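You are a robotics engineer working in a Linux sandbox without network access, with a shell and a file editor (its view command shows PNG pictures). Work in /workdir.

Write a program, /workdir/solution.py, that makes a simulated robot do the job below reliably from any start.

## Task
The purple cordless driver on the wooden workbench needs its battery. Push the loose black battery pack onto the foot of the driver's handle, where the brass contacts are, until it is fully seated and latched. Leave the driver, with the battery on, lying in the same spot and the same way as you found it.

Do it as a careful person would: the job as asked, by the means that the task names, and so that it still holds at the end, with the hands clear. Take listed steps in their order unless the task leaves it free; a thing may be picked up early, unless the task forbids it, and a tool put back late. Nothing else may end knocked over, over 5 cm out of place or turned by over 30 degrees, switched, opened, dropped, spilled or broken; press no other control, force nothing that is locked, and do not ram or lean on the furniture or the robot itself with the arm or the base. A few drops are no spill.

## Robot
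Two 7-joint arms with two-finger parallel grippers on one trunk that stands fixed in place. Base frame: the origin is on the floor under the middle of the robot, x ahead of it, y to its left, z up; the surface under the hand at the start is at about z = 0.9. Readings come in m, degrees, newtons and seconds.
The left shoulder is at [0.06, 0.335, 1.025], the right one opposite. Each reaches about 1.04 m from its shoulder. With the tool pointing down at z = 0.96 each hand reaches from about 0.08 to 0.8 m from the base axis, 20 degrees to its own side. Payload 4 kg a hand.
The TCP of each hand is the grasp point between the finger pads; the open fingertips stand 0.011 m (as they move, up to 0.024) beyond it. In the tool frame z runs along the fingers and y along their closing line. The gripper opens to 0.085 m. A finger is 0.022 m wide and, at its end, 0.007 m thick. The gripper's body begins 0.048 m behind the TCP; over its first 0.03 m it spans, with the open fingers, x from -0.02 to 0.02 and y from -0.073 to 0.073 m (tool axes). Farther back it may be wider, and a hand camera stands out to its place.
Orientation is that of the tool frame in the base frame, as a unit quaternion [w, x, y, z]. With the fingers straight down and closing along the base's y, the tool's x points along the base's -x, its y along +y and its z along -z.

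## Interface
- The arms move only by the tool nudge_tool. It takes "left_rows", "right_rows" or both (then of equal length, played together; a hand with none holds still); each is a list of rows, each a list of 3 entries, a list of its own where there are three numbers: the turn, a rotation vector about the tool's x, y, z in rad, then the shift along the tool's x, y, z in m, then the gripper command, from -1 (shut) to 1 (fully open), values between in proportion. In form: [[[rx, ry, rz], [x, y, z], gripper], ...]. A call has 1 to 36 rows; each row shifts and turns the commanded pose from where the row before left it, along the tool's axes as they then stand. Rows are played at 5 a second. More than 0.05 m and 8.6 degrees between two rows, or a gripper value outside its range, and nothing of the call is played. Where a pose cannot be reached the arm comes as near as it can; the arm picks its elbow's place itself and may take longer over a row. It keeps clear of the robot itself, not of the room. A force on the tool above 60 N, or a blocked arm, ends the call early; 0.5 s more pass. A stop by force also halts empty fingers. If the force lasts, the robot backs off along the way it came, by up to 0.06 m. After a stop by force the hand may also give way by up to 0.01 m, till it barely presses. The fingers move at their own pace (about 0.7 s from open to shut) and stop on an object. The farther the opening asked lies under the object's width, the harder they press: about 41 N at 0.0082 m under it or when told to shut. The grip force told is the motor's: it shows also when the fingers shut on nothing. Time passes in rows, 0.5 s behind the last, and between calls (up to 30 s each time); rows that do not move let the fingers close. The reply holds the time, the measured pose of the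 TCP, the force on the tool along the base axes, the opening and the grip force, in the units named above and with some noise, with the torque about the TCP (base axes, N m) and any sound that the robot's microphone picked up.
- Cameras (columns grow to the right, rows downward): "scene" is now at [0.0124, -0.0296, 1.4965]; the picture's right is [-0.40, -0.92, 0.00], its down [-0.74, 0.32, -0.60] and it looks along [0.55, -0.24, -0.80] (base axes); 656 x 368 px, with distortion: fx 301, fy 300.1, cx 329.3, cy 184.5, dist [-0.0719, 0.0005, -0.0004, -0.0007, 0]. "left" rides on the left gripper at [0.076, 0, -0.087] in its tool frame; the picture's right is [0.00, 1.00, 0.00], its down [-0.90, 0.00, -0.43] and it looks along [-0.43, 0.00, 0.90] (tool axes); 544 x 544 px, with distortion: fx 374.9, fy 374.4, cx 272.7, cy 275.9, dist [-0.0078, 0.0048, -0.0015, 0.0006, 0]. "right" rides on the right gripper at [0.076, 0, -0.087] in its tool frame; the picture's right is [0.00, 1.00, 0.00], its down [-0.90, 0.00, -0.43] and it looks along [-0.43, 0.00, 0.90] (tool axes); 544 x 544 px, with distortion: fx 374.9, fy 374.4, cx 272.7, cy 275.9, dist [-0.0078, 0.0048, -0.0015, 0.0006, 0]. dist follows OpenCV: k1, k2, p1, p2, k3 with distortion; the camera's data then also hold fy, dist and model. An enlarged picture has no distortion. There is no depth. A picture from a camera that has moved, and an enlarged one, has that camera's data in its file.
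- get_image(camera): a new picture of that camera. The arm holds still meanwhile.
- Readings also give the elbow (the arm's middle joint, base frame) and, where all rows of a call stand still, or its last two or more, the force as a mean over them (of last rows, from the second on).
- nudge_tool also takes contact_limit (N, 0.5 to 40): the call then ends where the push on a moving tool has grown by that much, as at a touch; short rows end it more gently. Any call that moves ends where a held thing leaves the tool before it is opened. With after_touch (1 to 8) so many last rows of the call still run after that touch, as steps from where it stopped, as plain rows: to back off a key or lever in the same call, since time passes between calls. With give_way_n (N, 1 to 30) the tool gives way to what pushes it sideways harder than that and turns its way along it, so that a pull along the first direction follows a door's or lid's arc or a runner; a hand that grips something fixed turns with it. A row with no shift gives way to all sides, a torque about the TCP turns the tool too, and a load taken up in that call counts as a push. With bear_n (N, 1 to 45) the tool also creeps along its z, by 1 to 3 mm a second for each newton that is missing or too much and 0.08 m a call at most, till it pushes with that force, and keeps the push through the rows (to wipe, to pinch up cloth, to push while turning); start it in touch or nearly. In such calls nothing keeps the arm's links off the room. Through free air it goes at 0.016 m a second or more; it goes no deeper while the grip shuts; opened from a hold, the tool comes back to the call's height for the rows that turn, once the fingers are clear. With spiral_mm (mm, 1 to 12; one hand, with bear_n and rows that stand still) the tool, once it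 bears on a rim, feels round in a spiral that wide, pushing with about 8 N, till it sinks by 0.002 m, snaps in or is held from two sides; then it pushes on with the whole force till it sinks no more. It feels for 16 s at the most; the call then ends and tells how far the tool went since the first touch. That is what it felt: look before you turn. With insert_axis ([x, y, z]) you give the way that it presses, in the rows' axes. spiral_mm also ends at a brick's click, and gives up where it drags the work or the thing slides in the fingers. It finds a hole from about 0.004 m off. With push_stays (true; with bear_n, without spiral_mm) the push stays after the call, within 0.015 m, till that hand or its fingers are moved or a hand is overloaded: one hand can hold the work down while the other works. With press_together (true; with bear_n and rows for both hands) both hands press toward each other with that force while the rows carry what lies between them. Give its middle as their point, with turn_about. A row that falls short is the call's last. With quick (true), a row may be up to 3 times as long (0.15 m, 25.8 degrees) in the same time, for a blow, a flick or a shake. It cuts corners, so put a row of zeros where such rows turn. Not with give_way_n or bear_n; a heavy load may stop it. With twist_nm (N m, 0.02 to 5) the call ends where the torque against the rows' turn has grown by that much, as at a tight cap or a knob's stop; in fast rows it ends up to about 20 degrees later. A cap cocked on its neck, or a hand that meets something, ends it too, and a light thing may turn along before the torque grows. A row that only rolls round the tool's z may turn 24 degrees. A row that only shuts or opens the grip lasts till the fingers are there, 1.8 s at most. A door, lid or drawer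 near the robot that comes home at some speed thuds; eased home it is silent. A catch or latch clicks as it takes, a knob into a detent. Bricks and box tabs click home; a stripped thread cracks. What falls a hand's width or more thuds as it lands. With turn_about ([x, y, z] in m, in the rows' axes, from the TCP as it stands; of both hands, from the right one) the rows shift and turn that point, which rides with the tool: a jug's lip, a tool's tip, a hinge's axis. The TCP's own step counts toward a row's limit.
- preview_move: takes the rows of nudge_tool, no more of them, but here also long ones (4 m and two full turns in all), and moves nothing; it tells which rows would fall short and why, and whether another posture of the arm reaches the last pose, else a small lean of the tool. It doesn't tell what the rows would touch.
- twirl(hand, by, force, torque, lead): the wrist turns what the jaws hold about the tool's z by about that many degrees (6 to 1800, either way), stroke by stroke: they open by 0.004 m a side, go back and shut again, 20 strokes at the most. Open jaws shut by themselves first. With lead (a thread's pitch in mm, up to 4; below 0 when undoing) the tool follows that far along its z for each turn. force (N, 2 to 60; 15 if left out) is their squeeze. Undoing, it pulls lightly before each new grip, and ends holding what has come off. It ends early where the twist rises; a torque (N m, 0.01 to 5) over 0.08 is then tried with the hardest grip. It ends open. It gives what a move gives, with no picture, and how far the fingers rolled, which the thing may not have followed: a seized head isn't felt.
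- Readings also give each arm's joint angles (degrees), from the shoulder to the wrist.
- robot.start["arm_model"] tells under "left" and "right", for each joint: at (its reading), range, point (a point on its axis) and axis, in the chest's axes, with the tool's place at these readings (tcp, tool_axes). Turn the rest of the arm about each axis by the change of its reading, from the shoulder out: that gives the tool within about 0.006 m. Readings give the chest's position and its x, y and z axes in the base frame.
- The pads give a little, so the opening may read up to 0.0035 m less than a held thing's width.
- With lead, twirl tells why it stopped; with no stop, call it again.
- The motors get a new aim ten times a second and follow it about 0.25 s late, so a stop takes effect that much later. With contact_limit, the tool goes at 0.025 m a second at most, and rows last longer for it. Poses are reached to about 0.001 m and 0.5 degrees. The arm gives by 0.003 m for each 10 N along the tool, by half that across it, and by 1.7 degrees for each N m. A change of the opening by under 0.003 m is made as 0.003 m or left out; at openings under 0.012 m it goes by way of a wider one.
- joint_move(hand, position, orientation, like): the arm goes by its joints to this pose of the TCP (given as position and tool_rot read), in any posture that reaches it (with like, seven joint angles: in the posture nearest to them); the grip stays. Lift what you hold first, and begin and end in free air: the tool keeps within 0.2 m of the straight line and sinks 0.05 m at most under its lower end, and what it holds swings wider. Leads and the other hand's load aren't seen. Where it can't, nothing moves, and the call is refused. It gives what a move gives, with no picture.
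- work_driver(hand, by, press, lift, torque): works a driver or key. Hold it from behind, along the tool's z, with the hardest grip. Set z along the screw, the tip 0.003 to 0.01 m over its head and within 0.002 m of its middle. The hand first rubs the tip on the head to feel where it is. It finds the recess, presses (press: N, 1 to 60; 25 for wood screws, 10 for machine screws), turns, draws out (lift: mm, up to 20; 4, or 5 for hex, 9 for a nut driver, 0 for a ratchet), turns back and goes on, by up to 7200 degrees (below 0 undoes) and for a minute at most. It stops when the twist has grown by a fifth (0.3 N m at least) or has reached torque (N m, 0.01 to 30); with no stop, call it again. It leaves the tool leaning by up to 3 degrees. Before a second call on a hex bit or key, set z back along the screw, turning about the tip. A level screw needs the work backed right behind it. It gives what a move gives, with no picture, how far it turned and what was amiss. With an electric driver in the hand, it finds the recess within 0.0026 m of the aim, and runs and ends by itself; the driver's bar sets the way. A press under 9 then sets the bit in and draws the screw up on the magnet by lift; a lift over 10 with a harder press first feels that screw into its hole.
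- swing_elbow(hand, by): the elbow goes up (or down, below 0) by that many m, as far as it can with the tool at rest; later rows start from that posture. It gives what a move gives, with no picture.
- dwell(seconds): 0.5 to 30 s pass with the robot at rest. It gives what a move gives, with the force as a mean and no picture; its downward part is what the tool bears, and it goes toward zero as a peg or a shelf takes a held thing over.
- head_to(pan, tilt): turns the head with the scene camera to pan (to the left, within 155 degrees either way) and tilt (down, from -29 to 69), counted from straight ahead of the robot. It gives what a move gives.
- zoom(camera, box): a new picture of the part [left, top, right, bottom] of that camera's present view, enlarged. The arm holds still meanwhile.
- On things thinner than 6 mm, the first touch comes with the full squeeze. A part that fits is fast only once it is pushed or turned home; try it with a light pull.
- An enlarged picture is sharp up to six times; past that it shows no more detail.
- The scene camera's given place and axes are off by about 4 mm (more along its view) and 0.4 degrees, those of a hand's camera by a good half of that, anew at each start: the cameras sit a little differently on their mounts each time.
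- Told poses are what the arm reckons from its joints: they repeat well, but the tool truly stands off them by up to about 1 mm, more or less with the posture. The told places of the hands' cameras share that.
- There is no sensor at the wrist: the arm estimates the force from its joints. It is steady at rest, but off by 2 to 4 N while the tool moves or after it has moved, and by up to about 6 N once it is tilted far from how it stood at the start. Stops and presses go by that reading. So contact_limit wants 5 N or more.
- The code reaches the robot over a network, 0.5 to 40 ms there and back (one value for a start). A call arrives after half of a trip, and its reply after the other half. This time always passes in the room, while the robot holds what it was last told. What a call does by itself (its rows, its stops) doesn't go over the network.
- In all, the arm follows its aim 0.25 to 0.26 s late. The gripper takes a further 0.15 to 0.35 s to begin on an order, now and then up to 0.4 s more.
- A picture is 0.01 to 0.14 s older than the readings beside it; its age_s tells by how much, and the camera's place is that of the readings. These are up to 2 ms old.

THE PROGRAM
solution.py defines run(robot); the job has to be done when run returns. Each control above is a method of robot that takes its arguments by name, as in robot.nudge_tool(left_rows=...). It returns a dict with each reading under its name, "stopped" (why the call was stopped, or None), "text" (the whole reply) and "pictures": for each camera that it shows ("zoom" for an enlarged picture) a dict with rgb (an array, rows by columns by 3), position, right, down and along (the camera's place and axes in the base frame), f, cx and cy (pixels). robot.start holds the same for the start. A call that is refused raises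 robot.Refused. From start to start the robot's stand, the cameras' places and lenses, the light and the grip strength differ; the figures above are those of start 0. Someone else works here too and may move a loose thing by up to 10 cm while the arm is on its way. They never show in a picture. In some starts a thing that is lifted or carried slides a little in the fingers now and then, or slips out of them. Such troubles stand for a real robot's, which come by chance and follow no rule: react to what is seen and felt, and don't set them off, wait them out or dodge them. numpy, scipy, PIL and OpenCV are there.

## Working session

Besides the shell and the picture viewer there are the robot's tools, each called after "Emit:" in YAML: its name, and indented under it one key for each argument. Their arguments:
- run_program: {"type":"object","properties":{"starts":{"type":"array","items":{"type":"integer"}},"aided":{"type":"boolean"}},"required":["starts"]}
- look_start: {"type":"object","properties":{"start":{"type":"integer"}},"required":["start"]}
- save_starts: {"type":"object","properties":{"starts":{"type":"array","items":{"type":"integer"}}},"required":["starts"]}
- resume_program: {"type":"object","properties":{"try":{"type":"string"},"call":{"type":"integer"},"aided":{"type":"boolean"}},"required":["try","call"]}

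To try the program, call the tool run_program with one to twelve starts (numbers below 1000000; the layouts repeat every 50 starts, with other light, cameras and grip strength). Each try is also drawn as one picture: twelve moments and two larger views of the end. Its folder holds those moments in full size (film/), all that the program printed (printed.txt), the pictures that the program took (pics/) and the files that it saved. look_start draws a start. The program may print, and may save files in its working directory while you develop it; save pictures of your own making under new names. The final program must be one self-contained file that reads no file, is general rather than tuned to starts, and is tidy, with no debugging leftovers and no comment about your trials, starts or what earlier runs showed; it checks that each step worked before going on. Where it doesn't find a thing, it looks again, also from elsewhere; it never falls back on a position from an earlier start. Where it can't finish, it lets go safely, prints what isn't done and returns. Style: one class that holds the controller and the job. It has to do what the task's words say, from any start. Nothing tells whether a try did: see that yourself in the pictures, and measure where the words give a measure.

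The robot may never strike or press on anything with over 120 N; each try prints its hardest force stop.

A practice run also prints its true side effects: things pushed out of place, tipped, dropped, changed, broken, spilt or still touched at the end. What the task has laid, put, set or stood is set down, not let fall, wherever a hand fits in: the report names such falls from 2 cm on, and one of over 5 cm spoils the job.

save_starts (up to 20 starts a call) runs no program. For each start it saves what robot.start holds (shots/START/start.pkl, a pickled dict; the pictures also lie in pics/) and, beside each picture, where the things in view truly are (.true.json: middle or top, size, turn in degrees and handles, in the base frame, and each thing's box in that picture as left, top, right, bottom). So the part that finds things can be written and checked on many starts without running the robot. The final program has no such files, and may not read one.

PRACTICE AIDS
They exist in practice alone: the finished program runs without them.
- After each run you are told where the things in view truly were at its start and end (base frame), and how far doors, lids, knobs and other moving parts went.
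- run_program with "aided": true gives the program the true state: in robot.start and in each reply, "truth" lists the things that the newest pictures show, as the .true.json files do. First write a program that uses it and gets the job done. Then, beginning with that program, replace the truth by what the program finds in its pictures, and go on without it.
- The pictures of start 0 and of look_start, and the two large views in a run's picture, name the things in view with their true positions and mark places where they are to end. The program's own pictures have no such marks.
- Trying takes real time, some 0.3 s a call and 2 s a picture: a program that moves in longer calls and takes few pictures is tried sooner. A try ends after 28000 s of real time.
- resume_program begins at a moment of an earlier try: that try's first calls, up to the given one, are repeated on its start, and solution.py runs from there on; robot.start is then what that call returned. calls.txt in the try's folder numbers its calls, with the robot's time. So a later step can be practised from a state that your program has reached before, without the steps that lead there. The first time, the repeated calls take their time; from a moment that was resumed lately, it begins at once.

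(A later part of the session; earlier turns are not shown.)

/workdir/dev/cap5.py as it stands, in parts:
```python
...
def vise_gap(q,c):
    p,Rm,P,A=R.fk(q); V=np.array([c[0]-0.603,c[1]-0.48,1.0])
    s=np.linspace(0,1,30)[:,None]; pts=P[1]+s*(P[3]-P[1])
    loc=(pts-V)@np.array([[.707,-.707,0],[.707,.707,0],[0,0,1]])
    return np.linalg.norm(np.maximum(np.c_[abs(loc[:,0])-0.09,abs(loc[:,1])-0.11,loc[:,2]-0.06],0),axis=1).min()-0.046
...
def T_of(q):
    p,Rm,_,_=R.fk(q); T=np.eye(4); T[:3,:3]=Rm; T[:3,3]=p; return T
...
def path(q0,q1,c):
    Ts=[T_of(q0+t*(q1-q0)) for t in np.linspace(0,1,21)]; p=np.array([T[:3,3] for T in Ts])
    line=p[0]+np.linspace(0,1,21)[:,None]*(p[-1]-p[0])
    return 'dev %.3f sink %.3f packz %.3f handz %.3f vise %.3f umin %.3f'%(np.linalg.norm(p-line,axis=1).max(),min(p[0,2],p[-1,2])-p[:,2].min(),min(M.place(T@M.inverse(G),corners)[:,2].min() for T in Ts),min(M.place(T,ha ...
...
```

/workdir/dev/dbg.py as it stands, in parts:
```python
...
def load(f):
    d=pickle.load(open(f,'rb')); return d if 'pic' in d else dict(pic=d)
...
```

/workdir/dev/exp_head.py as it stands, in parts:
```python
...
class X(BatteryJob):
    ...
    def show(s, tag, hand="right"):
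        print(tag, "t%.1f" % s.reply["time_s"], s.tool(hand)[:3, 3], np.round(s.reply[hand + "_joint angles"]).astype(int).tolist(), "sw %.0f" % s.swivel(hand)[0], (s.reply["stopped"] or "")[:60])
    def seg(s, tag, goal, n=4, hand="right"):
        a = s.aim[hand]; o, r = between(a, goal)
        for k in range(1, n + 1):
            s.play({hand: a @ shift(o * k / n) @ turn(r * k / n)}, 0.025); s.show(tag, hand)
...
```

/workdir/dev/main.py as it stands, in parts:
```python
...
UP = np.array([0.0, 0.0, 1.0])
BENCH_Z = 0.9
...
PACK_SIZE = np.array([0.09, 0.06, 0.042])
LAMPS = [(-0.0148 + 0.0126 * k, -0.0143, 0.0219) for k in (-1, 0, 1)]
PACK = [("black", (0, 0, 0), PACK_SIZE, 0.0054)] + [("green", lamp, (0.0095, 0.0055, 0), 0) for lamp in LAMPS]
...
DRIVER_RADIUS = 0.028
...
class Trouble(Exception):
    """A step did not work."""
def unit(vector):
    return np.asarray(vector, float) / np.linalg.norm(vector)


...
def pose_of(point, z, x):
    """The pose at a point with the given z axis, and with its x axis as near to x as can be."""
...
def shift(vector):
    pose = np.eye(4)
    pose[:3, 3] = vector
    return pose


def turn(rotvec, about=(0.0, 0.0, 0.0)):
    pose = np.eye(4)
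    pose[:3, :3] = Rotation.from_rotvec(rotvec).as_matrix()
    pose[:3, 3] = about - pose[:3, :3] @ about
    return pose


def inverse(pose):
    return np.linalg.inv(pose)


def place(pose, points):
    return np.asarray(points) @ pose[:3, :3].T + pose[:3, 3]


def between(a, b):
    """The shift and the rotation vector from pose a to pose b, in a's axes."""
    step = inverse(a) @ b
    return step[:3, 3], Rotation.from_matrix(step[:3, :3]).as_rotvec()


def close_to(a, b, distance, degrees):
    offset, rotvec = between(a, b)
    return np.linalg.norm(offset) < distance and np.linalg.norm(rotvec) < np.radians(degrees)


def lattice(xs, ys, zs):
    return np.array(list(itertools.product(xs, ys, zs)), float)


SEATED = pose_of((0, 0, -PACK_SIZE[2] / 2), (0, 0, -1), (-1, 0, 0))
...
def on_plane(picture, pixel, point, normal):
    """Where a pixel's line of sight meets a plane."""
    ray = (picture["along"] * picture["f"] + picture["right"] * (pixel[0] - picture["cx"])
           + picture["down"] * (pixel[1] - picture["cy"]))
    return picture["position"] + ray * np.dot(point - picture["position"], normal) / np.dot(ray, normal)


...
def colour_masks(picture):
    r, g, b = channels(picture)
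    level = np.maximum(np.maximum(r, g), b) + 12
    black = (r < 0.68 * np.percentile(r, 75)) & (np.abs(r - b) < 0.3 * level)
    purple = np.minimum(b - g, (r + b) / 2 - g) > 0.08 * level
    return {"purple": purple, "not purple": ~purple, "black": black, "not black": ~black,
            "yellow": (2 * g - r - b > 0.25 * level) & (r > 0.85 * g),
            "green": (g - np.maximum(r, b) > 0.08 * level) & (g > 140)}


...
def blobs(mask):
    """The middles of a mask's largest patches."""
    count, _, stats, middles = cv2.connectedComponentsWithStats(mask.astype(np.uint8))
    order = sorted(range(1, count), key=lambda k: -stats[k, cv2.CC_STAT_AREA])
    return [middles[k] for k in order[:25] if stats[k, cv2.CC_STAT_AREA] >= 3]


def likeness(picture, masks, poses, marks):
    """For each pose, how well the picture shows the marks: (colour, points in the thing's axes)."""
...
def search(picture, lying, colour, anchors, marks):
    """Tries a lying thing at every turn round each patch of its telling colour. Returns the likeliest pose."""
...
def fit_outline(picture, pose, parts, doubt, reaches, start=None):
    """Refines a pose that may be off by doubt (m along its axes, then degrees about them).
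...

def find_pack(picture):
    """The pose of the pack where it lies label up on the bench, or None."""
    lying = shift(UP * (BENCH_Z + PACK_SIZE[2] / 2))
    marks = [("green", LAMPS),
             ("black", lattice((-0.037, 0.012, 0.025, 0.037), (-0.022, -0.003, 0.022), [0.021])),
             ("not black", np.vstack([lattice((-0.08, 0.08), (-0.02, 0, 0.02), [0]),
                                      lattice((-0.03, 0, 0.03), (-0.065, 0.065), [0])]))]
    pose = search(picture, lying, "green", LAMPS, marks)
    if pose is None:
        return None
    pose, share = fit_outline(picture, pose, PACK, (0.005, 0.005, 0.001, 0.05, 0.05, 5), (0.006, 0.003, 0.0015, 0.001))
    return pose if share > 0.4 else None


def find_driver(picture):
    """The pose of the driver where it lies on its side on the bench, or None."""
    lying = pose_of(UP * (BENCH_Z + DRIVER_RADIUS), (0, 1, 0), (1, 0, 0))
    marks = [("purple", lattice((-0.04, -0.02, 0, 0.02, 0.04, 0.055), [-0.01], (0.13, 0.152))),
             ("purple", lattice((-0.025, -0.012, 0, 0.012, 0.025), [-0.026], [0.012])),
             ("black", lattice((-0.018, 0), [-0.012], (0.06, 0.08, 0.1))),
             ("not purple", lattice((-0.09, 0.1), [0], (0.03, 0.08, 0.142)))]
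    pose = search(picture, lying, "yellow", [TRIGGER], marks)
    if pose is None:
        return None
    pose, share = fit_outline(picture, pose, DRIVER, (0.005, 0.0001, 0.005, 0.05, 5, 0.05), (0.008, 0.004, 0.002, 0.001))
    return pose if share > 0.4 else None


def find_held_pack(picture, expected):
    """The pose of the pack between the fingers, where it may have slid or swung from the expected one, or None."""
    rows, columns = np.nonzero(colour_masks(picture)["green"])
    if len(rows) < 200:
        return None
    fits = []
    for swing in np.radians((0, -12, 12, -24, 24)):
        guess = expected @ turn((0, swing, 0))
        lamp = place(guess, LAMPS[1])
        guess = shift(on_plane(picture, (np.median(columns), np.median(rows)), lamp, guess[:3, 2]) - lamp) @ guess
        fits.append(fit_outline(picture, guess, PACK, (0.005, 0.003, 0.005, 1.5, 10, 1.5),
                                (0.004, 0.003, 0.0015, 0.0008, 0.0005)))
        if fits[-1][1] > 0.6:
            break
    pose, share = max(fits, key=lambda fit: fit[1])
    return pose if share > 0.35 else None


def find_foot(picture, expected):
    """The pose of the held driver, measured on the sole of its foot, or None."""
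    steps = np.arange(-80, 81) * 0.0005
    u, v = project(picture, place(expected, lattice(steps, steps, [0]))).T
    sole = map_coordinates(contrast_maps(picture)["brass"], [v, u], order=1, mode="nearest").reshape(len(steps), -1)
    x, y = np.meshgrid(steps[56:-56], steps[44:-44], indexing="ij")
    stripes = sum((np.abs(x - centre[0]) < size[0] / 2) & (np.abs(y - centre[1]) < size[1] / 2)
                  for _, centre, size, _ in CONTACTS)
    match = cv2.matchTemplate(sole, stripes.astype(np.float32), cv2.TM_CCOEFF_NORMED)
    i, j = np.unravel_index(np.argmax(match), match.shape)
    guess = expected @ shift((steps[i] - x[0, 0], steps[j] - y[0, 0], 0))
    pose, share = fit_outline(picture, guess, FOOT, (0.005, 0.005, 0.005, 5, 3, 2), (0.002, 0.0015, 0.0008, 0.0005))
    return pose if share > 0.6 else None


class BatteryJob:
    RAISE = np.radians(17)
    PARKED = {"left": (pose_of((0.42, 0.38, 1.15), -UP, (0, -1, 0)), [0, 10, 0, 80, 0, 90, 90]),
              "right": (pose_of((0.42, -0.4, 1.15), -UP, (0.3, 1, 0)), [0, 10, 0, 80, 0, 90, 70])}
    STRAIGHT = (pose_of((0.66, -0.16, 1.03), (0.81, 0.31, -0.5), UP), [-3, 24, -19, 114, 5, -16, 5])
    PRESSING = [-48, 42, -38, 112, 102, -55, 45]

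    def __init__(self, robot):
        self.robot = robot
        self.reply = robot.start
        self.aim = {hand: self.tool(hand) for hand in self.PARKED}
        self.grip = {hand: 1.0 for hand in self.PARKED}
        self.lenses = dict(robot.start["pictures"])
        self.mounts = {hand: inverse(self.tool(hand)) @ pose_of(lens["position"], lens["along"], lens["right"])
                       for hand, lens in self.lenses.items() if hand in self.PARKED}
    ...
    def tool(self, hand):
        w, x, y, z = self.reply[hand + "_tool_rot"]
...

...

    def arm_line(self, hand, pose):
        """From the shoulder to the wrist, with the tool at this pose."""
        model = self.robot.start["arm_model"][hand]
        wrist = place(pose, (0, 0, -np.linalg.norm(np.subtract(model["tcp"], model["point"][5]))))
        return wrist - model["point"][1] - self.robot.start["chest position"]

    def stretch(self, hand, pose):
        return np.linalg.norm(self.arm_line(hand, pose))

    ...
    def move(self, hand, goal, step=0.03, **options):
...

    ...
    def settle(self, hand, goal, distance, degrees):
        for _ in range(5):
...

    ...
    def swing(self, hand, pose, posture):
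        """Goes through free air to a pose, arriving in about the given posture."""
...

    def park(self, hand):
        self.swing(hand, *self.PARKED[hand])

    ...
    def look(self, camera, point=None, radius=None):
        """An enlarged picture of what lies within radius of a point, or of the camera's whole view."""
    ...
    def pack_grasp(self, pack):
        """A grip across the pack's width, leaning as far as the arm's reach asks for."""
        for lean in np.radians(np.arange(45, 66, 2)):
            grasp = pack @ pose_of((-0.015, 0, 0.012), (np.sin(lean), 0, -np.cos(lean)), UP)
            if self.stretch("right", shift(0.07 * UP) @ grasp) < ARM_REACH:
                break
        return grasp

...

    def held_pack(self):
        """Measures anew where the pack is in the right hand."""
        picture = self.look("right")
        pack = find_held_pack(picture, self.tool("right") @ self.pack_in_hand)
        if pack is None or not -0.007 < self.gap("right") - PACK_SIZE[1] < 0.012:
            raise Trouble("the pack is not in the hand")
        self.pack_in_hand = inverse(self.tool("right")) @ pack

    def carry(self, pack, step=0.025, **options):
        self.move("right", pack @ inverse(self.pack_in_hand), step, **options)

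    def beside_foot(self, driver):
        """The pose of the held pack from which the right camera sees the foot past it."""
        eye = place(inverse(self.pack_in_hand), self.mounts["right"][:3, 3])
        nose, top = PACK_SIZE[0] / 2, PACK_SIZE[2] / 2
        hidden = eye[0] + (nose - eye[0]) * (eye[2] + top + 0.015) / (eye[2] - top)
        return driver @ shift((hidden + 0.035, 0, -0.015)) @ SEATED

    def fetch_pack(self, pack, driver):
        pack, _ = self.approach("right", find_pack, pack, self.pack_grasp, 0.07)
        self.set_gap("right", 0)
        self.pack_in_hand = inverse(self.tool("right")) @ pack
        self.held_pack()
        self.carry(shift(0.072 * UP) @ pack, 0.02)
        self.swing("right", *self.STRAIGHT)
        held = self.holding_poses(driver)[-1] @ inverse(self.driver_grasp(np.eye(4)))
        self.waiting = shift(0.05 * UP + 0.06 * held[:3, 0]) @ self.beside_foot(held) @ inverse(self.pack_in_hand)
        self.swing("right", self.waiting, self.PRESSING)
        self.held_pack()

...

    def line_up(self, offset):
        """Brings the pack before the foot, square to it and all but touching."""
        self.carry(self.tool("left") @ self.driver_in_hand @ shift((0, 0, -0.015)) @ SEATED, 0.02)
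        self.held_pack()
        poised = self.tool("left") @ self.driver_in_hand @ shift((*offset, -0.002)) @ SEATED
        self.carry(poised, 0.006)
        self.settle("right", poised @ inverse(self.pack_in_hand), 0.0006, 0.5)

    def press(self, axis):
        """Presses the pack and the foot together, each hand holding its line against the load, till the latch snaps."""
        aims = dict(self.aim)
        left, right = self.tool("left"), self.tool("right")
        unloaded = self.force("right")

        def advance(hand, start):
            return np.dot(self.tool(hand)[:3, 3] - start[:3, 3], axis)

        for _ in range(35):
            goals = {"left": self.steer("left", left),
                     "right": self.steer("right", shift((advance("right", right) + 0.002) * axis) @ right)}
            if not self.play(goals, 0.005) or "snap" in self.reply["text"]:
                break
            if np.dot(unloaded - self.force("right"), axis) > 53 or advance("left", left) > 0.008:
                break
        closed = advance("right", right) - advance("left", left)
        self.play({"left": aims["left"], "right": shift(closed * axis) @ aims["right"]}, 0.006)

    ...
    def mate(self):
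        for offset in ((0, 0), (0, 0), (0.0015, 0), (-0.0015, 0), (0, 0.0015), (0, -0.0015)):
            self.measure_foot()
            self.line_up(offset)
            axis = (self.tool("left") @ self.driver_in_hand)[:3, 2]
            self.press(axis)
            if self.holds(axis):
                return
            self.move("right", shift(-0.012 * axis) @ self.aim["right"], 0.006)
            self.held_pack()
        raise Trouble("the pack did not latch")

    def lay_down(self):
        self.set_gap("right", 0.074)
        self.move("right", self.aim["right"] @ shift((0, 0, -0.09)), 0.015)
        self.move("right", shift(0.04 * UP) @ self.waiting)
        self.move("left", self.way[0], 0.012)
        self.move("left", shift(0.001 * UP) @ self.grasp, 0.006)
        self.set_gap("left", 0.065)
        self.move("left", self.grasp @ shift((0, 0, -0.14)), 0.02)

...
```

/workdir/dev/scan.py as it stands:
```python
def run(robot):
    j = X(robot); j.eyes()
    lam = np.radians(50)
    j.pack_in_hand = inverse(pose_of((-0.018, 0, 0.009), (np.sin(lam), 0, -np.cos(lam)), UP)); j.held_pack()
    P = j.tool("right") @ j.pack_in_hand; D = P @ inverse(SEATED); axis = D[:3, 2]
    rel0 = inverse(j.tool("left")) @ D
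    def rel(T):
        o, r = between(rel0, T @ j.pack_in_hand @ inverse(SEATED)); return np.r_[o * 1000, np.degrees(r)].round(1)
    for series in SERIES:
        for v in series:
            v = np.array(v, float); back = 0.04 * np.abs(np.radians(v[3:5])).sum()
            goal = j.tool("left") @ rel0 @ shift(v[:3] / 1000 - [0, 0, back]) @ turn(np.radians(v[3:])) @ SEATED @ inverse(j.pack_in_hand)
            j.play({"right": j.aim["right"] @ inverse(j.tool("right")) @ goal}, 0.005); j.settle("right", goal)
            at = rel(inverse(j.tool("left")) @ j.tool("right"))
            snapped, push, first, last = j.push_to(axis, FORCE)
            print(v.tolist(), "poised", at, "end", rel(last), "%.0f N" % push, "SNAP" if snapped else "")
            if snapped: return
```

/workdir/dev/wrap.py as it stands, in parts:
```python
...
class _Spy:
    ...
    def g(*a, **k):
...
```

View /workdir/pics/a.png

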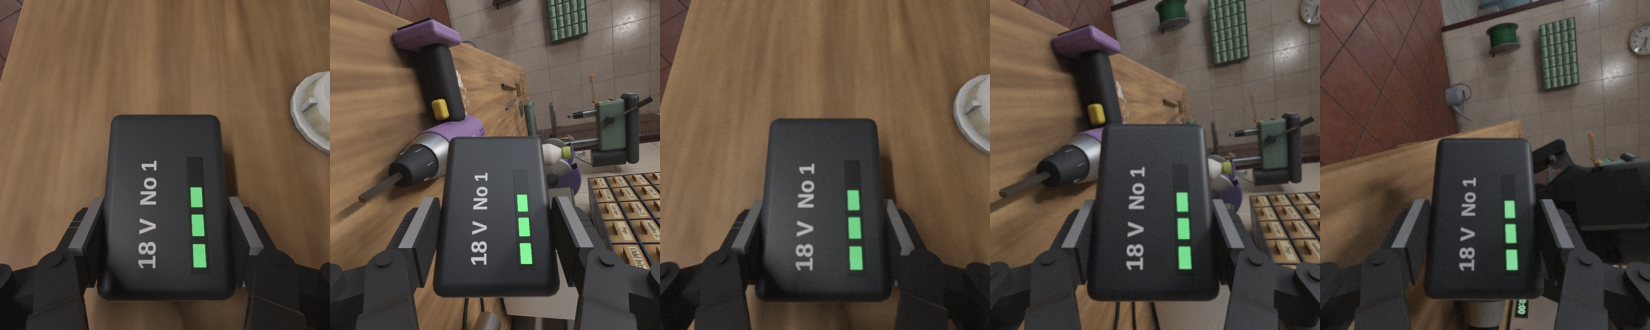

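```bash
cd /workdir && cat > dev/e1.py <<'EOF'
def run(robot):
    j = X(robot)
    def go(pose, like, tag):
        try:
            BatteryJob.swing(j, "right", pose, like); j.show(tag)
            BatteryJob.swing(j, "right", *j.STRAIGHT)
        except robot.Refused as e:
            print(tag, "refused", e)
    def W(p, az):
        a = np.radians(az); return pose_of(p, (np.cos(a), np.sin(a), -0.17), (np.sin(a) * -1, np.cos(a), 0.2))
    for p, az, like in (((0.64, -0.25, 1.035), 72, [-48, 42, -38, 112, 102, -55, 45]), ((0.64, -0.25, 1.035), 72, [-48, 35, -15, 100, 102, -65, 25]),
                        ((0.64, -0.25, 1.08), 72, [-48, 42, -38, 112, 102, -55, 45]), ((0.62, -0.22, 1.035), 55, [-40, 38, -30, 112, 98, -50, 45]),
                        ((0.62, -0.2, 1.035), 45, [-30, 38, -30, 112, 90, -45, 45])):
        go(W(p, az), like, str((p, az, like[2])))
EOF
python - <<'EOF'
import sys; sys.path.insert(0,'/workdir/dev')
import os; os.chdir('/workdir')
from cap5 import *
T=T_of(np.radians([-51, 41, -35, 112, 101, -56, 42])); print(T)
for q in ([-52,57,-68],[-48,54,-53],[-37,58,-62],[-63,36,-66],[-55,68,-79],[-58,67,-80],[-49,73,-83],[-45,50,-35],[-45,42,-20]): print(q,'%.3f'%vise_gap(np.radians(q+[100,0,0,0]),(0.663,-0.08)))
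EOF
cat dev/main.py dev/exp_head.py dev/e1.py > solution.py
```

```text
[[-0.79  0.3   0.53  0.59]
 [ 0.57  0.05  0.82 -0.26]
 [ 0.22  0.95 -0.21  1.04]
 [ 0.    0.    0.    1.  ]]
[-52, 57, -68] 0.013
[-48, 54, -53] 0.018
[-37, 58, -62] 0.028
[-63, 36, -66] 0.015
[-55, 68, -79] 0.001
[-58, 67, -80] -0.003
[-49, 73, -83] 0.010
[-45, 50, -35] 0.022
[-45, 42, -20] 0.023
```

Emit:
resume_program:
  try: "runs/022_start11"
  call: 23

```text
start 11: the program ran to its end; ended at 58 s after 8 calls; force stops 0; side effects: battery is still touched; picture: runs/023_start11/film.png
truly, at the start (base frame, m): cordless driver middle [0.663, -0.08, 0.928], turned -135.0 degrees; weathered deck board middle [0.41, -0.368, 0.911], turned -137.0 degrees; driver trigger middle [0.697, -0.059, 0.928], slid to -0.0 (shut 0.0, open 0.007); paint brush middle [0.53, -0.403, 0.908], turned 49.0 degrees
truly, at the end (base frame, m): cordless driver middle [0.663, -0.08, 0.928], turned -135.0 degrees; battery pack middle [0.674, -0.154, 1.021], turned 21.0 degrees; driver trigger middle [0.697, -0.059, 0.928], slid to -0.0 (shut 0.0, open 0.007); heat gun switch middle [0.795, -0.387, 0.981], turned to -0.0 degrees (shut 0.0, open 56.0); paint brush middle [0.53, -0.403, 0.908], turned 49.0 degrees; heat gun middle [0.842, -0.415, 0.935], turned 35.0 degrees; heat gun cord middle [0.913, -0.326, 0.91]; ultrasonic bath power button middle [0.988, -0.174, 0.926], slid to -0.0 (shut 0.0, open 0.002); weathered deck board middle [0.41, -0.368, 0.911], turned -137.0 degrees; scaled hose barb middle [0.955, -0.007, 0.922], turned 45.0 degrees; ultrasonic bath timer knob middle [1.027, -0.127, 0.932], turned to 0.0 degrees (shut 0.0, open 270.0); scaled return nozzle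 middle [1.025, 0.063, 0.914], turned 45.0 degrees
truly, parts that move: driver trigger slides from 0 (shut) to 7 (open) mm: -0 at the start, -0 to -0 on the way, -0 at the end; print key slides from 0 (shut) to 4 (open) mm: -0 at the start, -0 to -0 on the way, -0 at the end; word dial turns from 0 (shut) to 140 (open) degrees: 0 at the start, 0 to 0 on the way, 0 at the end; direction switch turns from 0 (shut) to 56 (open) degrees: 0 at the start, 0 to 0 on the way, 0 at the end; ultrasonic bath timer knob turns from 0 (shut) to 270 (open) degrees: 0 at the start, 0 to 0 on the way, 0 at the end; heat gun switch turns from 0 (shut) to 56 (open) degrees: -0 at the start, -0 to -0 on the way, -0 at the end; ultrasonic bath power button slides from 0 (shut) to 2 (open) mm: -0 at the start, -0 to -0 on the way, -0 at the end
((0.64, -0.25, 1.035), 72, -38) refused it found no way there; nothing moved
((0.64, -0.25, 1.035), 72, -15) refused it found no way there; nothing moved
((0.64, -0.25, 1.08), 72, -38) refused it found no way there; nothing moved
((0.62, -0.22, 1.035), 55, -30) t43.7 [ 0.62  -0.22   1.035] [-42, 42, -33, 112, 89, -54, 51] sw -22 
((0.62, -0.2, 1.035), 45, -30) t53.6 [ 0.62  -0.2    1.034] [-38, 39, -34, 123, 64, -52, 68] sw -21
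```

```bash
cd /workdir && cat > dev/e1.py <<'EOF'
def run(robot):
    j = X(robot)
    def W(p, az):
        a = np.radians(az); return pose_of(p, (np.cos(a), np.sin(a), -0.19), (np.sin(a) * -1, np.cos(a), 0.2))
    R = W((0.62, -0.2, 1.035), 48); print(R)
    j.seg("cart", R, 3)
    j.seg("wait", W((0.64, -0.25, 1.035), 72), 2)
    j.seg("back", R, 1)
    j.seg("back", j.STRAIGHT[0], 2)
    BatteryJob.swing(j, "right", *j.STRAIGHT)
    BatteryJob.swing(j, "right", R, [-38, 42, -38, 120, 70, -50, 65]); j.show("joint")
    j.seg("wait", W((0.64, -0.25, 1.035), 72), 2)
    j.seg("meas", W((0.63, -0.19, 0.99), 72), 1)
EOF
cat dev/main.py dev/exp_head.py dev/e1.py > solution.py
```

```text
(no output)
```

Emit:
resume_program:
  try: "runs/022_start11"
  call: 23

```text
start 11: the program ran to its end; ended at 59 s after 14 calls; force stops 0; side effects: battery is still touched; picture: runs/024_start11/film.png
truly, at the start (base frame, m): cordless driver middle [0.663, -0.08, 0.928], turned -135.0 degrees; weathered deck board middle [0.41, -0.368, 0.911], turned -137.0 degrees; driver trigger middle [0.697, -0.059, 0.928], slid to -0.0 (shut 0.0, open 0.007); paint brush middle [0.53, -0.403, 0.908], turned 49.0 degrees
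truly, at the end (base frame, m): cordless driver middle [0.663, -0.08, 0.928], turned -135.0 degrees; battery pack middle [0.635, -0.173, 0.986], turned 112.0 degrees; driver trigger middle [0.697, -0.059, 0.928], slid to -0.0 (shut 0.0, open 0.007); paint brush middle [0.53, -0.403, 0.908], turned 49.0 degrees; heat gun switch middle [0.795, -0.387, 0.981], turned to -0.0 degrees (shut 0.0, open 56.0); heat gun middle [0.842, -0.415, 0.935], turned 35.0 degrees; weathered deck board middle [0.41, -0.368, 0.911], turned -137.0 degrees; heat gun cord middle [0.913, -0.326, 0.91]; scaled hose barb middle [0.955, -0.007, 0.922], turned 45.0 degrees; ultrasonic bath timer knob middle [1.027, -0.127, 0.932], turned to 0.0 degrees (shut 0.0, open 270.0)
truly, parts that move: driver trigger slides from 0 (shut) to 7 (open) mm: -0 at the start, -0 to -0 on the way, -0 at the end; ultrasonic bath timer knob turns from 0 (shut) to 270 (open) degrees: 0 at the start, 0 to 0 on the way, 0 at the end; word dial turns from 0 (shut) to 140 (open) degrees: 0 at the start, 0 to 0 on the way, 0 at the end; print key slides from 0 (shut) to 4 (open) mm: -0 at the start, -0 to -0 on the way, -0 at the end; heat gun switch turns from 0 (shut) to 56 (open) degrees: -0 at the start, -0 to -0 on the way, -0 at the end
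[[-0.705  0.266  0.657  0.62 ]
 [ 0.683  0.007  0.73  -0.2  ]
 [ 0.189  0.964 -0.187  1.035]
 [ 0.     0.     0.     1.   ]]
cart t39.8 [ 0.646 -0.173  1.032] [-10, 26, -19, 126, 25, -40, 22] sw -9 
cart t41.3 [ 0.634 -0.187  1.033] [-16, 31, -14, 127, 48, -56, 40] sw -8 
cart t42.9 [ 0.621 -0.201  1.034] [-22, 34, -9, 121, 70, -65, 57] sw -6 
wait t43.8 [ 0.63  -0.225  1.035] [-26, 40, -8, 105, 91, -72, 43] sw -6 
wait t44.7 [ 0.64  -0.25   1.035] [-27, 47, -6, 88, 104, -82, 33] sw -6 
back t46.0 [ 0.62  -0.2    1.034] [-23, 34, -10, 120, 71, -64, 56] sw -7 
back t47.9 [ 0.64  -0.18   1.032] [-15, 28, -18, 127, 36, -48, 32] sw -9 
back t49.8 [ 0.661 -0.16   1.03 ] [-5, 22, -22, 117, 2, -18, 8] sw -9 
joint t55.4 [ 0.621 -0.2    1.035] [-40, 40, -36, 120, 72, -49, 62] sw -23 
wait t56.4 [ 0.629 -0.225  1.035] [-40, 43, -29, 105, 98, -59, 42] sw -20 
wait t57.4 [ 0.64  -0.249  1.034] [-38, 50, -26, 88, 114, -72, 29] sw -20 
meas t58.8 [ 0.629 -0.19   0.989] [-34, 52, -27, 95, 109, -63, 39] sw -22
```

```bash
cd /workdir && python - <<'EOF'
s=open('dev/main.py').read()
def rep(a,b):
    global s
    assert s.count(a)==1,(s.count(a),a); s=s.replace(a,b)
def swap(start,end,new):
    global s
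    a=s.index(start); b=s.index(end,a) if end else len(s)
    s=s[:a]+new+s[b:]
rep('''    return {"purple": purple, "not purple": ~purple, "black": black, "not black": ~black,
            "yellow": (2 * g - r - b > 0.25 * level) & (r > 0.85 * g),
            "green": (g - np.maximum(r, b) > 0.08 * level) & (g > 140)}''','''    green = (g - np.maximum(r, b) > 0.08 * level) & (g > 140)
    return {"purple": purple, "not purple": ~purple, "black": black, "not black": ~black,
            "green": green, "not green": ~green, "yellow": (2 * g - r - b > 0.25 * level) & (r > 0.85 * g)}''')
rep('''def find_pack(picture):''','''def onto_bench(picture, pose, height):
    """Moves a pose along the camera's view, the way its place is least sure, till it has this height over the bench."""
    return shift(picture["along"] * (BENCH_Z + height - pose[2, 3]) / picture["along"][2]) @ pose


def find_pack(picture):''')
rep('''(0.005, 0.005, 0.001, 0.05, 0.05, 5), (0.006, 0.003, 0.0015, 0.001))
    return pose if share > 0.4 else None''','''(0.005, 0.005, 0.003, 0.05, 0.05, 5), (0.006, 0.003, 0.0015, 0.001))
    return onto_bench(picture, pose, PACK_SIZE[2] / 2) if share > 0.4 else None''')
rep('''(0.005, 0.0001, 0.005, 0.05, 5, 0.05), (0.008, 0.004, 0.002, 0.001))
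    return pose if share > 0.4 else None''','''(0.005, 0.003, 0.005, 0.05, 5, 0.05), (0.008, 0.004, 0.002, 0.001))
    return onto_bench(picture, pose, DRIVER_RADIUS) if share > 0.4 else None''')
swap("def find_held_pack","def find_foot",'''def find_held_pack(picture, expected):
    """The pose of the pack between the fingers, where it may have slid or swung from the expected one, or None."""
    masks = colour_masks(picture)
    guesses = []
    for pixel, sink, swing in itertools.product(blobs(masks["green"])[:5], np.arange(-0.032, 0.013, 0.004),
                                                np.radians(np.arange(-40, 41, 5))):
        guess = expected @ shift((0, 0, sink)) @ turn((0, swing, 0))
        lamp = place(guess, LAMPS[1])
        guess = shift(on_plane(picture, pixel, lamp, guess[:3, 2]) - lamp) @ guess
        if abs(between(expected, guess)[0][1]) < 0.005:
            guesses.append(guess)
    if not guesses:
        return None
    lit = lattice((-0.0043, 0, 0.0043), (-0.0024, 0, 0.0024), [0])
    dark = np.vstack([lattice((-0.0053, 0.0053), (-0.002, 0, 0.002), [0]), lattice((-0.004, 0.004), (-0.0032, 0.0032), [0])])
    scores = likeness(picture, masks, np.array(guesses), [("green", np.vstack([lit + lamp for lamp in LAMPS])),
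                                                          ("not green", np.vstack([dark + lamp for lamp in LAMPS]))])
    fits = []
    for k in np.argsort(-scores)[:8]:
        fits.append(fit_outline(picture, guesses[k], PACK, (0.005, 0.003, 0.005, 1.5, 10, 1.5),
                                (0.005, 0.003, 0.0015, 0.0008, 0.0005)))
        if fits[-1][1] > 0.65:
            break
    pose, share = max(fits, key=lambda fit: fit[1])
    return pose if share > 0.5 else None


''')
rep("pose_of((-0.015, 0, 0.012)","pose_of((-0.018, 0, 0.009)")
open('dev/main.py','w').write(s)
EOF
cat > dev/t_held.py <<'EOF'
import sys; sys.path.insert(0,'dev')
from ov import *
import time
fit=M.fit_outline; last=[]
def f(*a,**k):
    r=fit(*a,**k); last.append(round(r[1],2)); return r
M.fit_outline=f
rng=np.random.default_rng(0)
def calls(run,name):
    n=None; out=[]
    for l in open(run+'/log.txt'):
        m=re.match(r'  #(\d+) zoom',l)
        if m: n=int(m.group(1))
        if l.startswith('    '+name+' '): out.append((n,l))
    return out
if __name__=='__main__':
  for run in sum([sorted(glob.glob(a)) for a in sys.argv[1:]],[]):
    for n,l in calls(run,'find_held_pack'):
        d=pickle.load(open('%s/z%03d.pkl'%(run,n),'rb')); pic=d['pic']; T=tool(d['last'],'right')
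        res=[]
        for k in range(3):
            lam=np.radians(52+rng.uniform(-15,15)); G=M.pose_of((-0.018+rng.uniform(-.008,.008),rng.uniform(-.002,.002),0.009+rng.uniform(-.004,.008)),(np.sin(lam),0,-np.cos(lam)),M.UP)
            last.clear(); t=time.time(); p=M.find_held_pack(pic,T@M.inverse(G)); res.append((p,list(last),time.time()-t))
        tr=[t['centre'] for t in (d['truth'] or []) if 'battery' in t['name']]
        if any(r[0] is None for r in res): print(run,n,'NONE',[r[1] for r in res]); continue
        spread=max(np.linalg.norm(r[0][:3,3]-res[0][0][:3,3]) for r in res); ang=max(np.degrees(np.linalg.norm(M.between(r[0],res[0][0])[1])) for r in res)
        print(run[5:],n,[r[1] for r in res],'spread %.1f %.1f'%(spread*1000,ang),((res[0][0][:3,3]-tr[0])@res[0][0][:3,:3]*1000).round(0) if tr else '','%.1fs'%res[0][2])
EOF
python dev/t_held.py 'runs/022*' 'runs/017*' runs/014_start6 runs/013_start1[01] 2>&1 | cut -c1-150
```

```text
022_start11 21 [[np.float64(0.74)], [np.float64(0.74)], [np.float64(0.74)]] spread 0.0 0.0 [ 0.  1. -1.] 0.1s
022_start13 21 [[np.float64(0.84)], [np.float64(0.84)], [np.float64(0.84)]] spread 0.0 0.0 [ 1.  3. -1.] 0.1s
022_start13 26 [[np.float64(0.79)], [np.float64(0.79)], [np.float64(0.79)]] spread 0.0 0.0 [2. 2. 1.] 0.1s
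022_start13 47 [[np.float64(0.76)], [np.float64(0.76)], [np.float64(0.76)]] spread 0.0 0.0 [2. 2. 0.] 0.1s
022_start14 21 [[np.float64(0.86)], [np.float64(0.86)], [np.float64(0.86)]] spread 0.0 0.0 [-4.  0. -2.] 0.1s
022_start14 26 [[np.float64(0.82)], [np.float64(0.82)], [np.float64(0.82)]] spread 0.0 0.0 [-4.  2. -2.] 0.1s
022_start14 46 [[np.float64(0.82)], [np.float64(0.82)], [np.float64(0.82)]] spread 0.0 0.0 [-3.  1. -2.] 0.1s
022_start15 21 [[np.float64(0.75)], [np.float64(0.75)], [np.float64(0.75)]] spread 0.0 0.0 [ 3. -0. -2.] 0.1s
022_start15 26 [[np.float64(0.72)], [np.float64(0.72)], [np.float64(0.72)]] spread 0.0 0.0 [ 2. -1. -2.] 0.1s
022_start8 21 [[np.float64(0.82)], [np.float64(0.82)], [np.float64(0.82)]] spread 0.0 0.0 [-3. -0.  4.] 0.1s
022_start8 26 [[np.float64(0.89)], [np.float64(0.89)], [np.float64(0.89)]] spread 0.0 0.0 [-4. -0.  5.] 0.1s
017_start11 21 [[np.float64(0.77)], [np.float64(0.77)], [np.float64(0.77)]] spread 0.0 0.0 [ 0. -0. -1.] 0.1s
017_start11 25 [[np.float64(0.79)], [np.float64(0.79)], [np.float64(0.79)]] spread 0.0 0.0 [ 0.  1. -0.] 0.1s
017_start12 21 [[np.float64(0.82)], [np.float64(0.82)], [np.float64(0.82)]] spread 0.0 0.0 [1. 1. 0.] 0.1s
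017_start12 25 [[np.float64(0.82)], [np.float64(0.82)], [np.float64(0.82)]] spread 0.0 0.0 [ 0.  0. -0.] 0.1s
017_start12 42 [[np.float64(0.69)], [np.float64(0.69)], [np.float64(0.69)]] spread 0.0 0.0 [ 1. -1. -0.] 0.1s
017_start12 47 [[np.float64(0.75)], [np.float64(0.75)], [np.float64(0.75)]] spread 0.0 0.0 [ 2. -1. -0.] 0.1s
017_start6 21 [[np.float64(0.81)], [np.float64(0.81)], [np.float64(0.81)]] spread 0.0 0.0 [1. 1. 1.] 0.1s
017_start6 25 [[np.float64(0.88)], [np.float64(0.88)], [np.float64(0.88)]] spread 0.0 0.0 [1. 1. 1.] 0.1s
017_start8 21 [[np.float64(0.89)], [np.float64(0.89)], [np.float64(0.89)]] spread 0.0 0.0 [-4.  0.  4.] 0.1s
017_start8 25 [[np.float64(0.9)], [np.float64(0.9)], [np.float64(0.9)]] spread 0.0 0.0 [-3.  0.  4.] 0.1s
017_start8 43 [[np.float64(0.74)], [np.float64(0.74)], [np.float64(0.74)]] spread 0.0 0.0 [-3. -1.  5.] 0.1s
017_start8 48 [[np.float64(0.74)], [np.float64(0.74)], [np.float64(0.74)]] spread 0.0 0.0 [-3. -1.  5.] 0.1s
014_start6 21 [[np.float64(0.8)], [np.float64(0.8)], [np.float64(0.8)]] spread 0.0 0.0 [1. 1. 1.] 0.1s
014_start6 25 [[np.float64(0.89)], [np.float64(0.89)], [np.float64(0.89)]] spread 0.0 0.0 [1. 1. 1.] 0.1s
013_start10 21 [[np.float64(0.82)], [np.float64(0.82)], [np.float64(0.82)]] spread 0.0 0.0 [0. 0. 2.] 0.1s
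013_start10 25 [[np.float64(0.88)], [np.float64(0.88)], [np.float64(0.88)]] spread 0.0 0.0 [0. 0. 2.] 0.1s
013_start10 51 [[np.float64(0.82)], [np.float64(0.82)], [np.float64(0.82)]] spread 0.0 0.0 [-0. -0.  2.] 0.1s
013_start10 56 [[np.float64(0.81)], [np.float64(0.81)], [np.float64(0.81)]] spread 0.0 0.0 [-0. -0.  3.] 0.1s
013_start11 21 [[np.float64(0.85)], [np.float64(0.85)], [np.float64(0.85)]] spread 0.0 0.0 [ 1.  0. -1.] 0.1s
013_start11 25 [[np.float64(0.83)], [np.float64(0.83)], [np.float64(0.83)]] spread 0.0 0.0 [-1.  1. -0.] 0.1s
013_start11 51 [[np.float64(0.82)], [np.float64(0.82)], [np.float64(0.82)]] spread 0.0 0.0 [-0.  1. -0.] 0.1s
013_start11 56 [[np.float64(0.81)], [np.float64(0.81)], [np.float64(0.81)]] spread 0.0 0.0 [ 0.  1. -1.] 0.1s
```

```bash
cd /workdir && python - <<'EOF'
s=open('dev/main.py').read()
def rep(a,b):
    global s
    assert s.count(a)==1,(s.count(a),a); s=s.replace(a,b)
def swap(start,end,new):
    global s
    a=s.index(start); b=s.index(end,a) if end else len(s)
    s=s[:a]+new+s[b:]
rep('''    PRESSING = [-48, 42, -38, 112, 102, -55, 45]
''','''    ROLLED = (pose_of((0.62, -0.2, 1.035), (0.66, 0.73, -0.19), (-0.7, 0.68, 0.19)), [-38, 42, -38, 120, 70, -50, 65])
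    CLEARANCE = 0.025
''')
swap("    def arm_line(self","    def stretch(self",'''    def shoulder(self, hand):
        return np.add(self.robot.start["chest position"], self.robot.start["arm_model"][hand]["point"][1])

    def arm_line(self, hand, pose):
        """From the shoulder to the wrist, with the tool at this pose."""
        model = self.robot.start["arm_model"][hand]
        return place(pose, (0, 0, -np.linalg.norm(np.subtract(model["tcp"], model["point"][5])))) - self.shoulder(hand)

''')
rep('''    def park(self, hand):''','''    def lean_elbow(self, hand, degrees):
        """Swings the elbow round the line from shoulder to wrist, till it stands that far from upright."""
        line = unit(self.arm_line(hand, self.tool(hand)))
        spoke = np.cross(line, np.cross(self.reply[hand + "_elbow"] - self.shoulder(hand), line))
        rise = np.linalg.norm(spoke) * np.linalg.norm(line[:2]) * np.cos(np.radians(degrees)) - spoke[2]
        if abs(rise) > 0.015:
            self.reply = self.robot.swing_elbow(hand=hand, by=float(rise))

    def park(self, hand):''')
rep('''(eye[2] + top + 0.015) / (eye[2] - top)
        return driver @ shift((hidden + 0.035, 0, -0.015)) @ SEATED''','''(eye[2] + top + self.CLEARANCE) / (eye[2] - top)
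        return driver @ shift((hidden + 0.035, 0, -self.CLEARANCE)) @ SEATED''')
rep('''        self.waiting = shift(0.05 * UP + 0.06 * held[:3, 0]) @ self.beside_foot(held) @ inverse(self.pack_in_hand)
        self.swing("right", self.waiting, self.PRESSING)
''','''        self.swing("right", *self.ROLLED)
        self.waiting = shift(0.045 * UP + 0.04 * held[:3, 0]) @ self.beside_foot(held) @ inverse(self.pack_in_hand)
        self.move("right", self.waiting, 0.02)
''')
swap("    def line_up(self","    def press(self",'''    def line_up(self, offset):
        """Brings the pack before the foot, square to it and all but touching."""
        self.carry(self.tool("left") @ self.driver_in_hand @ shift((0, 0, -self.CLEARANCE)) @ SEATED, 0.02)
        self.lean_elbow("right", 42)
        self.held_pack()
        for _ in range(3):
            poised = self.tool("left") @ self.driver_in_hand @ shift((*offset, -0.002)) @ SEATED
            self.carry(poised, 0.005)
            self.settle("right", poised @ inverse(self.pack_in_hand), 0.0006, 0.5)
            if not self.held_pack():
                return
            self.move("right", shift(-0.01 * poised[:3, 2] * -1) @ self.aim["right"], 0.005)

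'''.replace("-0.01 * poised[:3, 2] * -1","0.01 * poised[:3, 2]"))
swap("    def held_pack(self","    def carry(self",'''    def held_pack(self):
        """Measures anew where the pack is in the right hand. Returns whether it has slid."""
        picture = self.look("right")
        expected = self.tool("right") @ self.pack_in_hand
        pack = find_held_pack(picture, expected)
        if pack is None or not -0.007 < self.gap("right") - PACK_SIZE[1] < 0.012:
            raise Trouble("the pack is not in the hand")
        self.pack_in_hand = inverse(self.tool("right")) @ pack
        return not close_to(expected, pack, 0.0015, 1.5)

''')
rep('''            self.move("right", shift(-0.012 * axis) @ self.aim["right"], 0.006)
''','''            self.move("right", shift(-0.02 * axis) @ self.aim["right"], 0.006)
            self.lean_elbow("right", 25)
''')
rep('''        self.move("right", self.aim["right"] @ shift((0, 0, -0.09)), 0.015)
''','''        self.move("right", self.aim["right"] @ shift((0, 0, -0.05)), 0.015)
        self.lean_elbow("right", 25)
        self.move("right", self.aim["right"] @ shift((0, 0, -0.04)), 0.015)
''')
open('dev/main.py','w').write(s)
EOF
cat dev/main.py dev/wrap.py > solution.py && python -c "import solution" && rm -f log.txt
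cat > dev/sumry.py <<'EOF'
import sys,glob,re
for run in sum([sorted(glob.glob(a),key=lambda r:(r[:8],int(r.split('start')[1]))) for a in sys.argv[1:]],[]):
    L=open(run+'/log.txt').read().split('\n')
    fits=[l.split()[1] for i,l in enumerate(L[:-1]) if l.startswith('      fit') and L[i+1].startswith('    find')]
    gap=[re.search(r' g([\d.]+)',L[i-2]+L[i-3]+L[i-4]) for i,l in enumerate(L) if l.startswith('    find_held')]
    F=[l.strip() for i,l in enumerate(L) if l.startswith('      F') and 'snap' in L[i-1]]
    mx=max([max(abs(int(v)) for v in m.split(',')) for l in L if l.startswith('#') and ' q r ' not in l for m in re.findall(r'F\[([^\]]*)\]',l)] or [0])
    print(run[5:],'fits',' '.join(f[1:] for f in fits),'| g',gap[0].group(1) if gap and gap[0] else '', '| maxF',mx,'|',F[:1],[l.strip()[5:] for l in L if 'pull' in l][:1])
EOF
```

```text
(no output)
```

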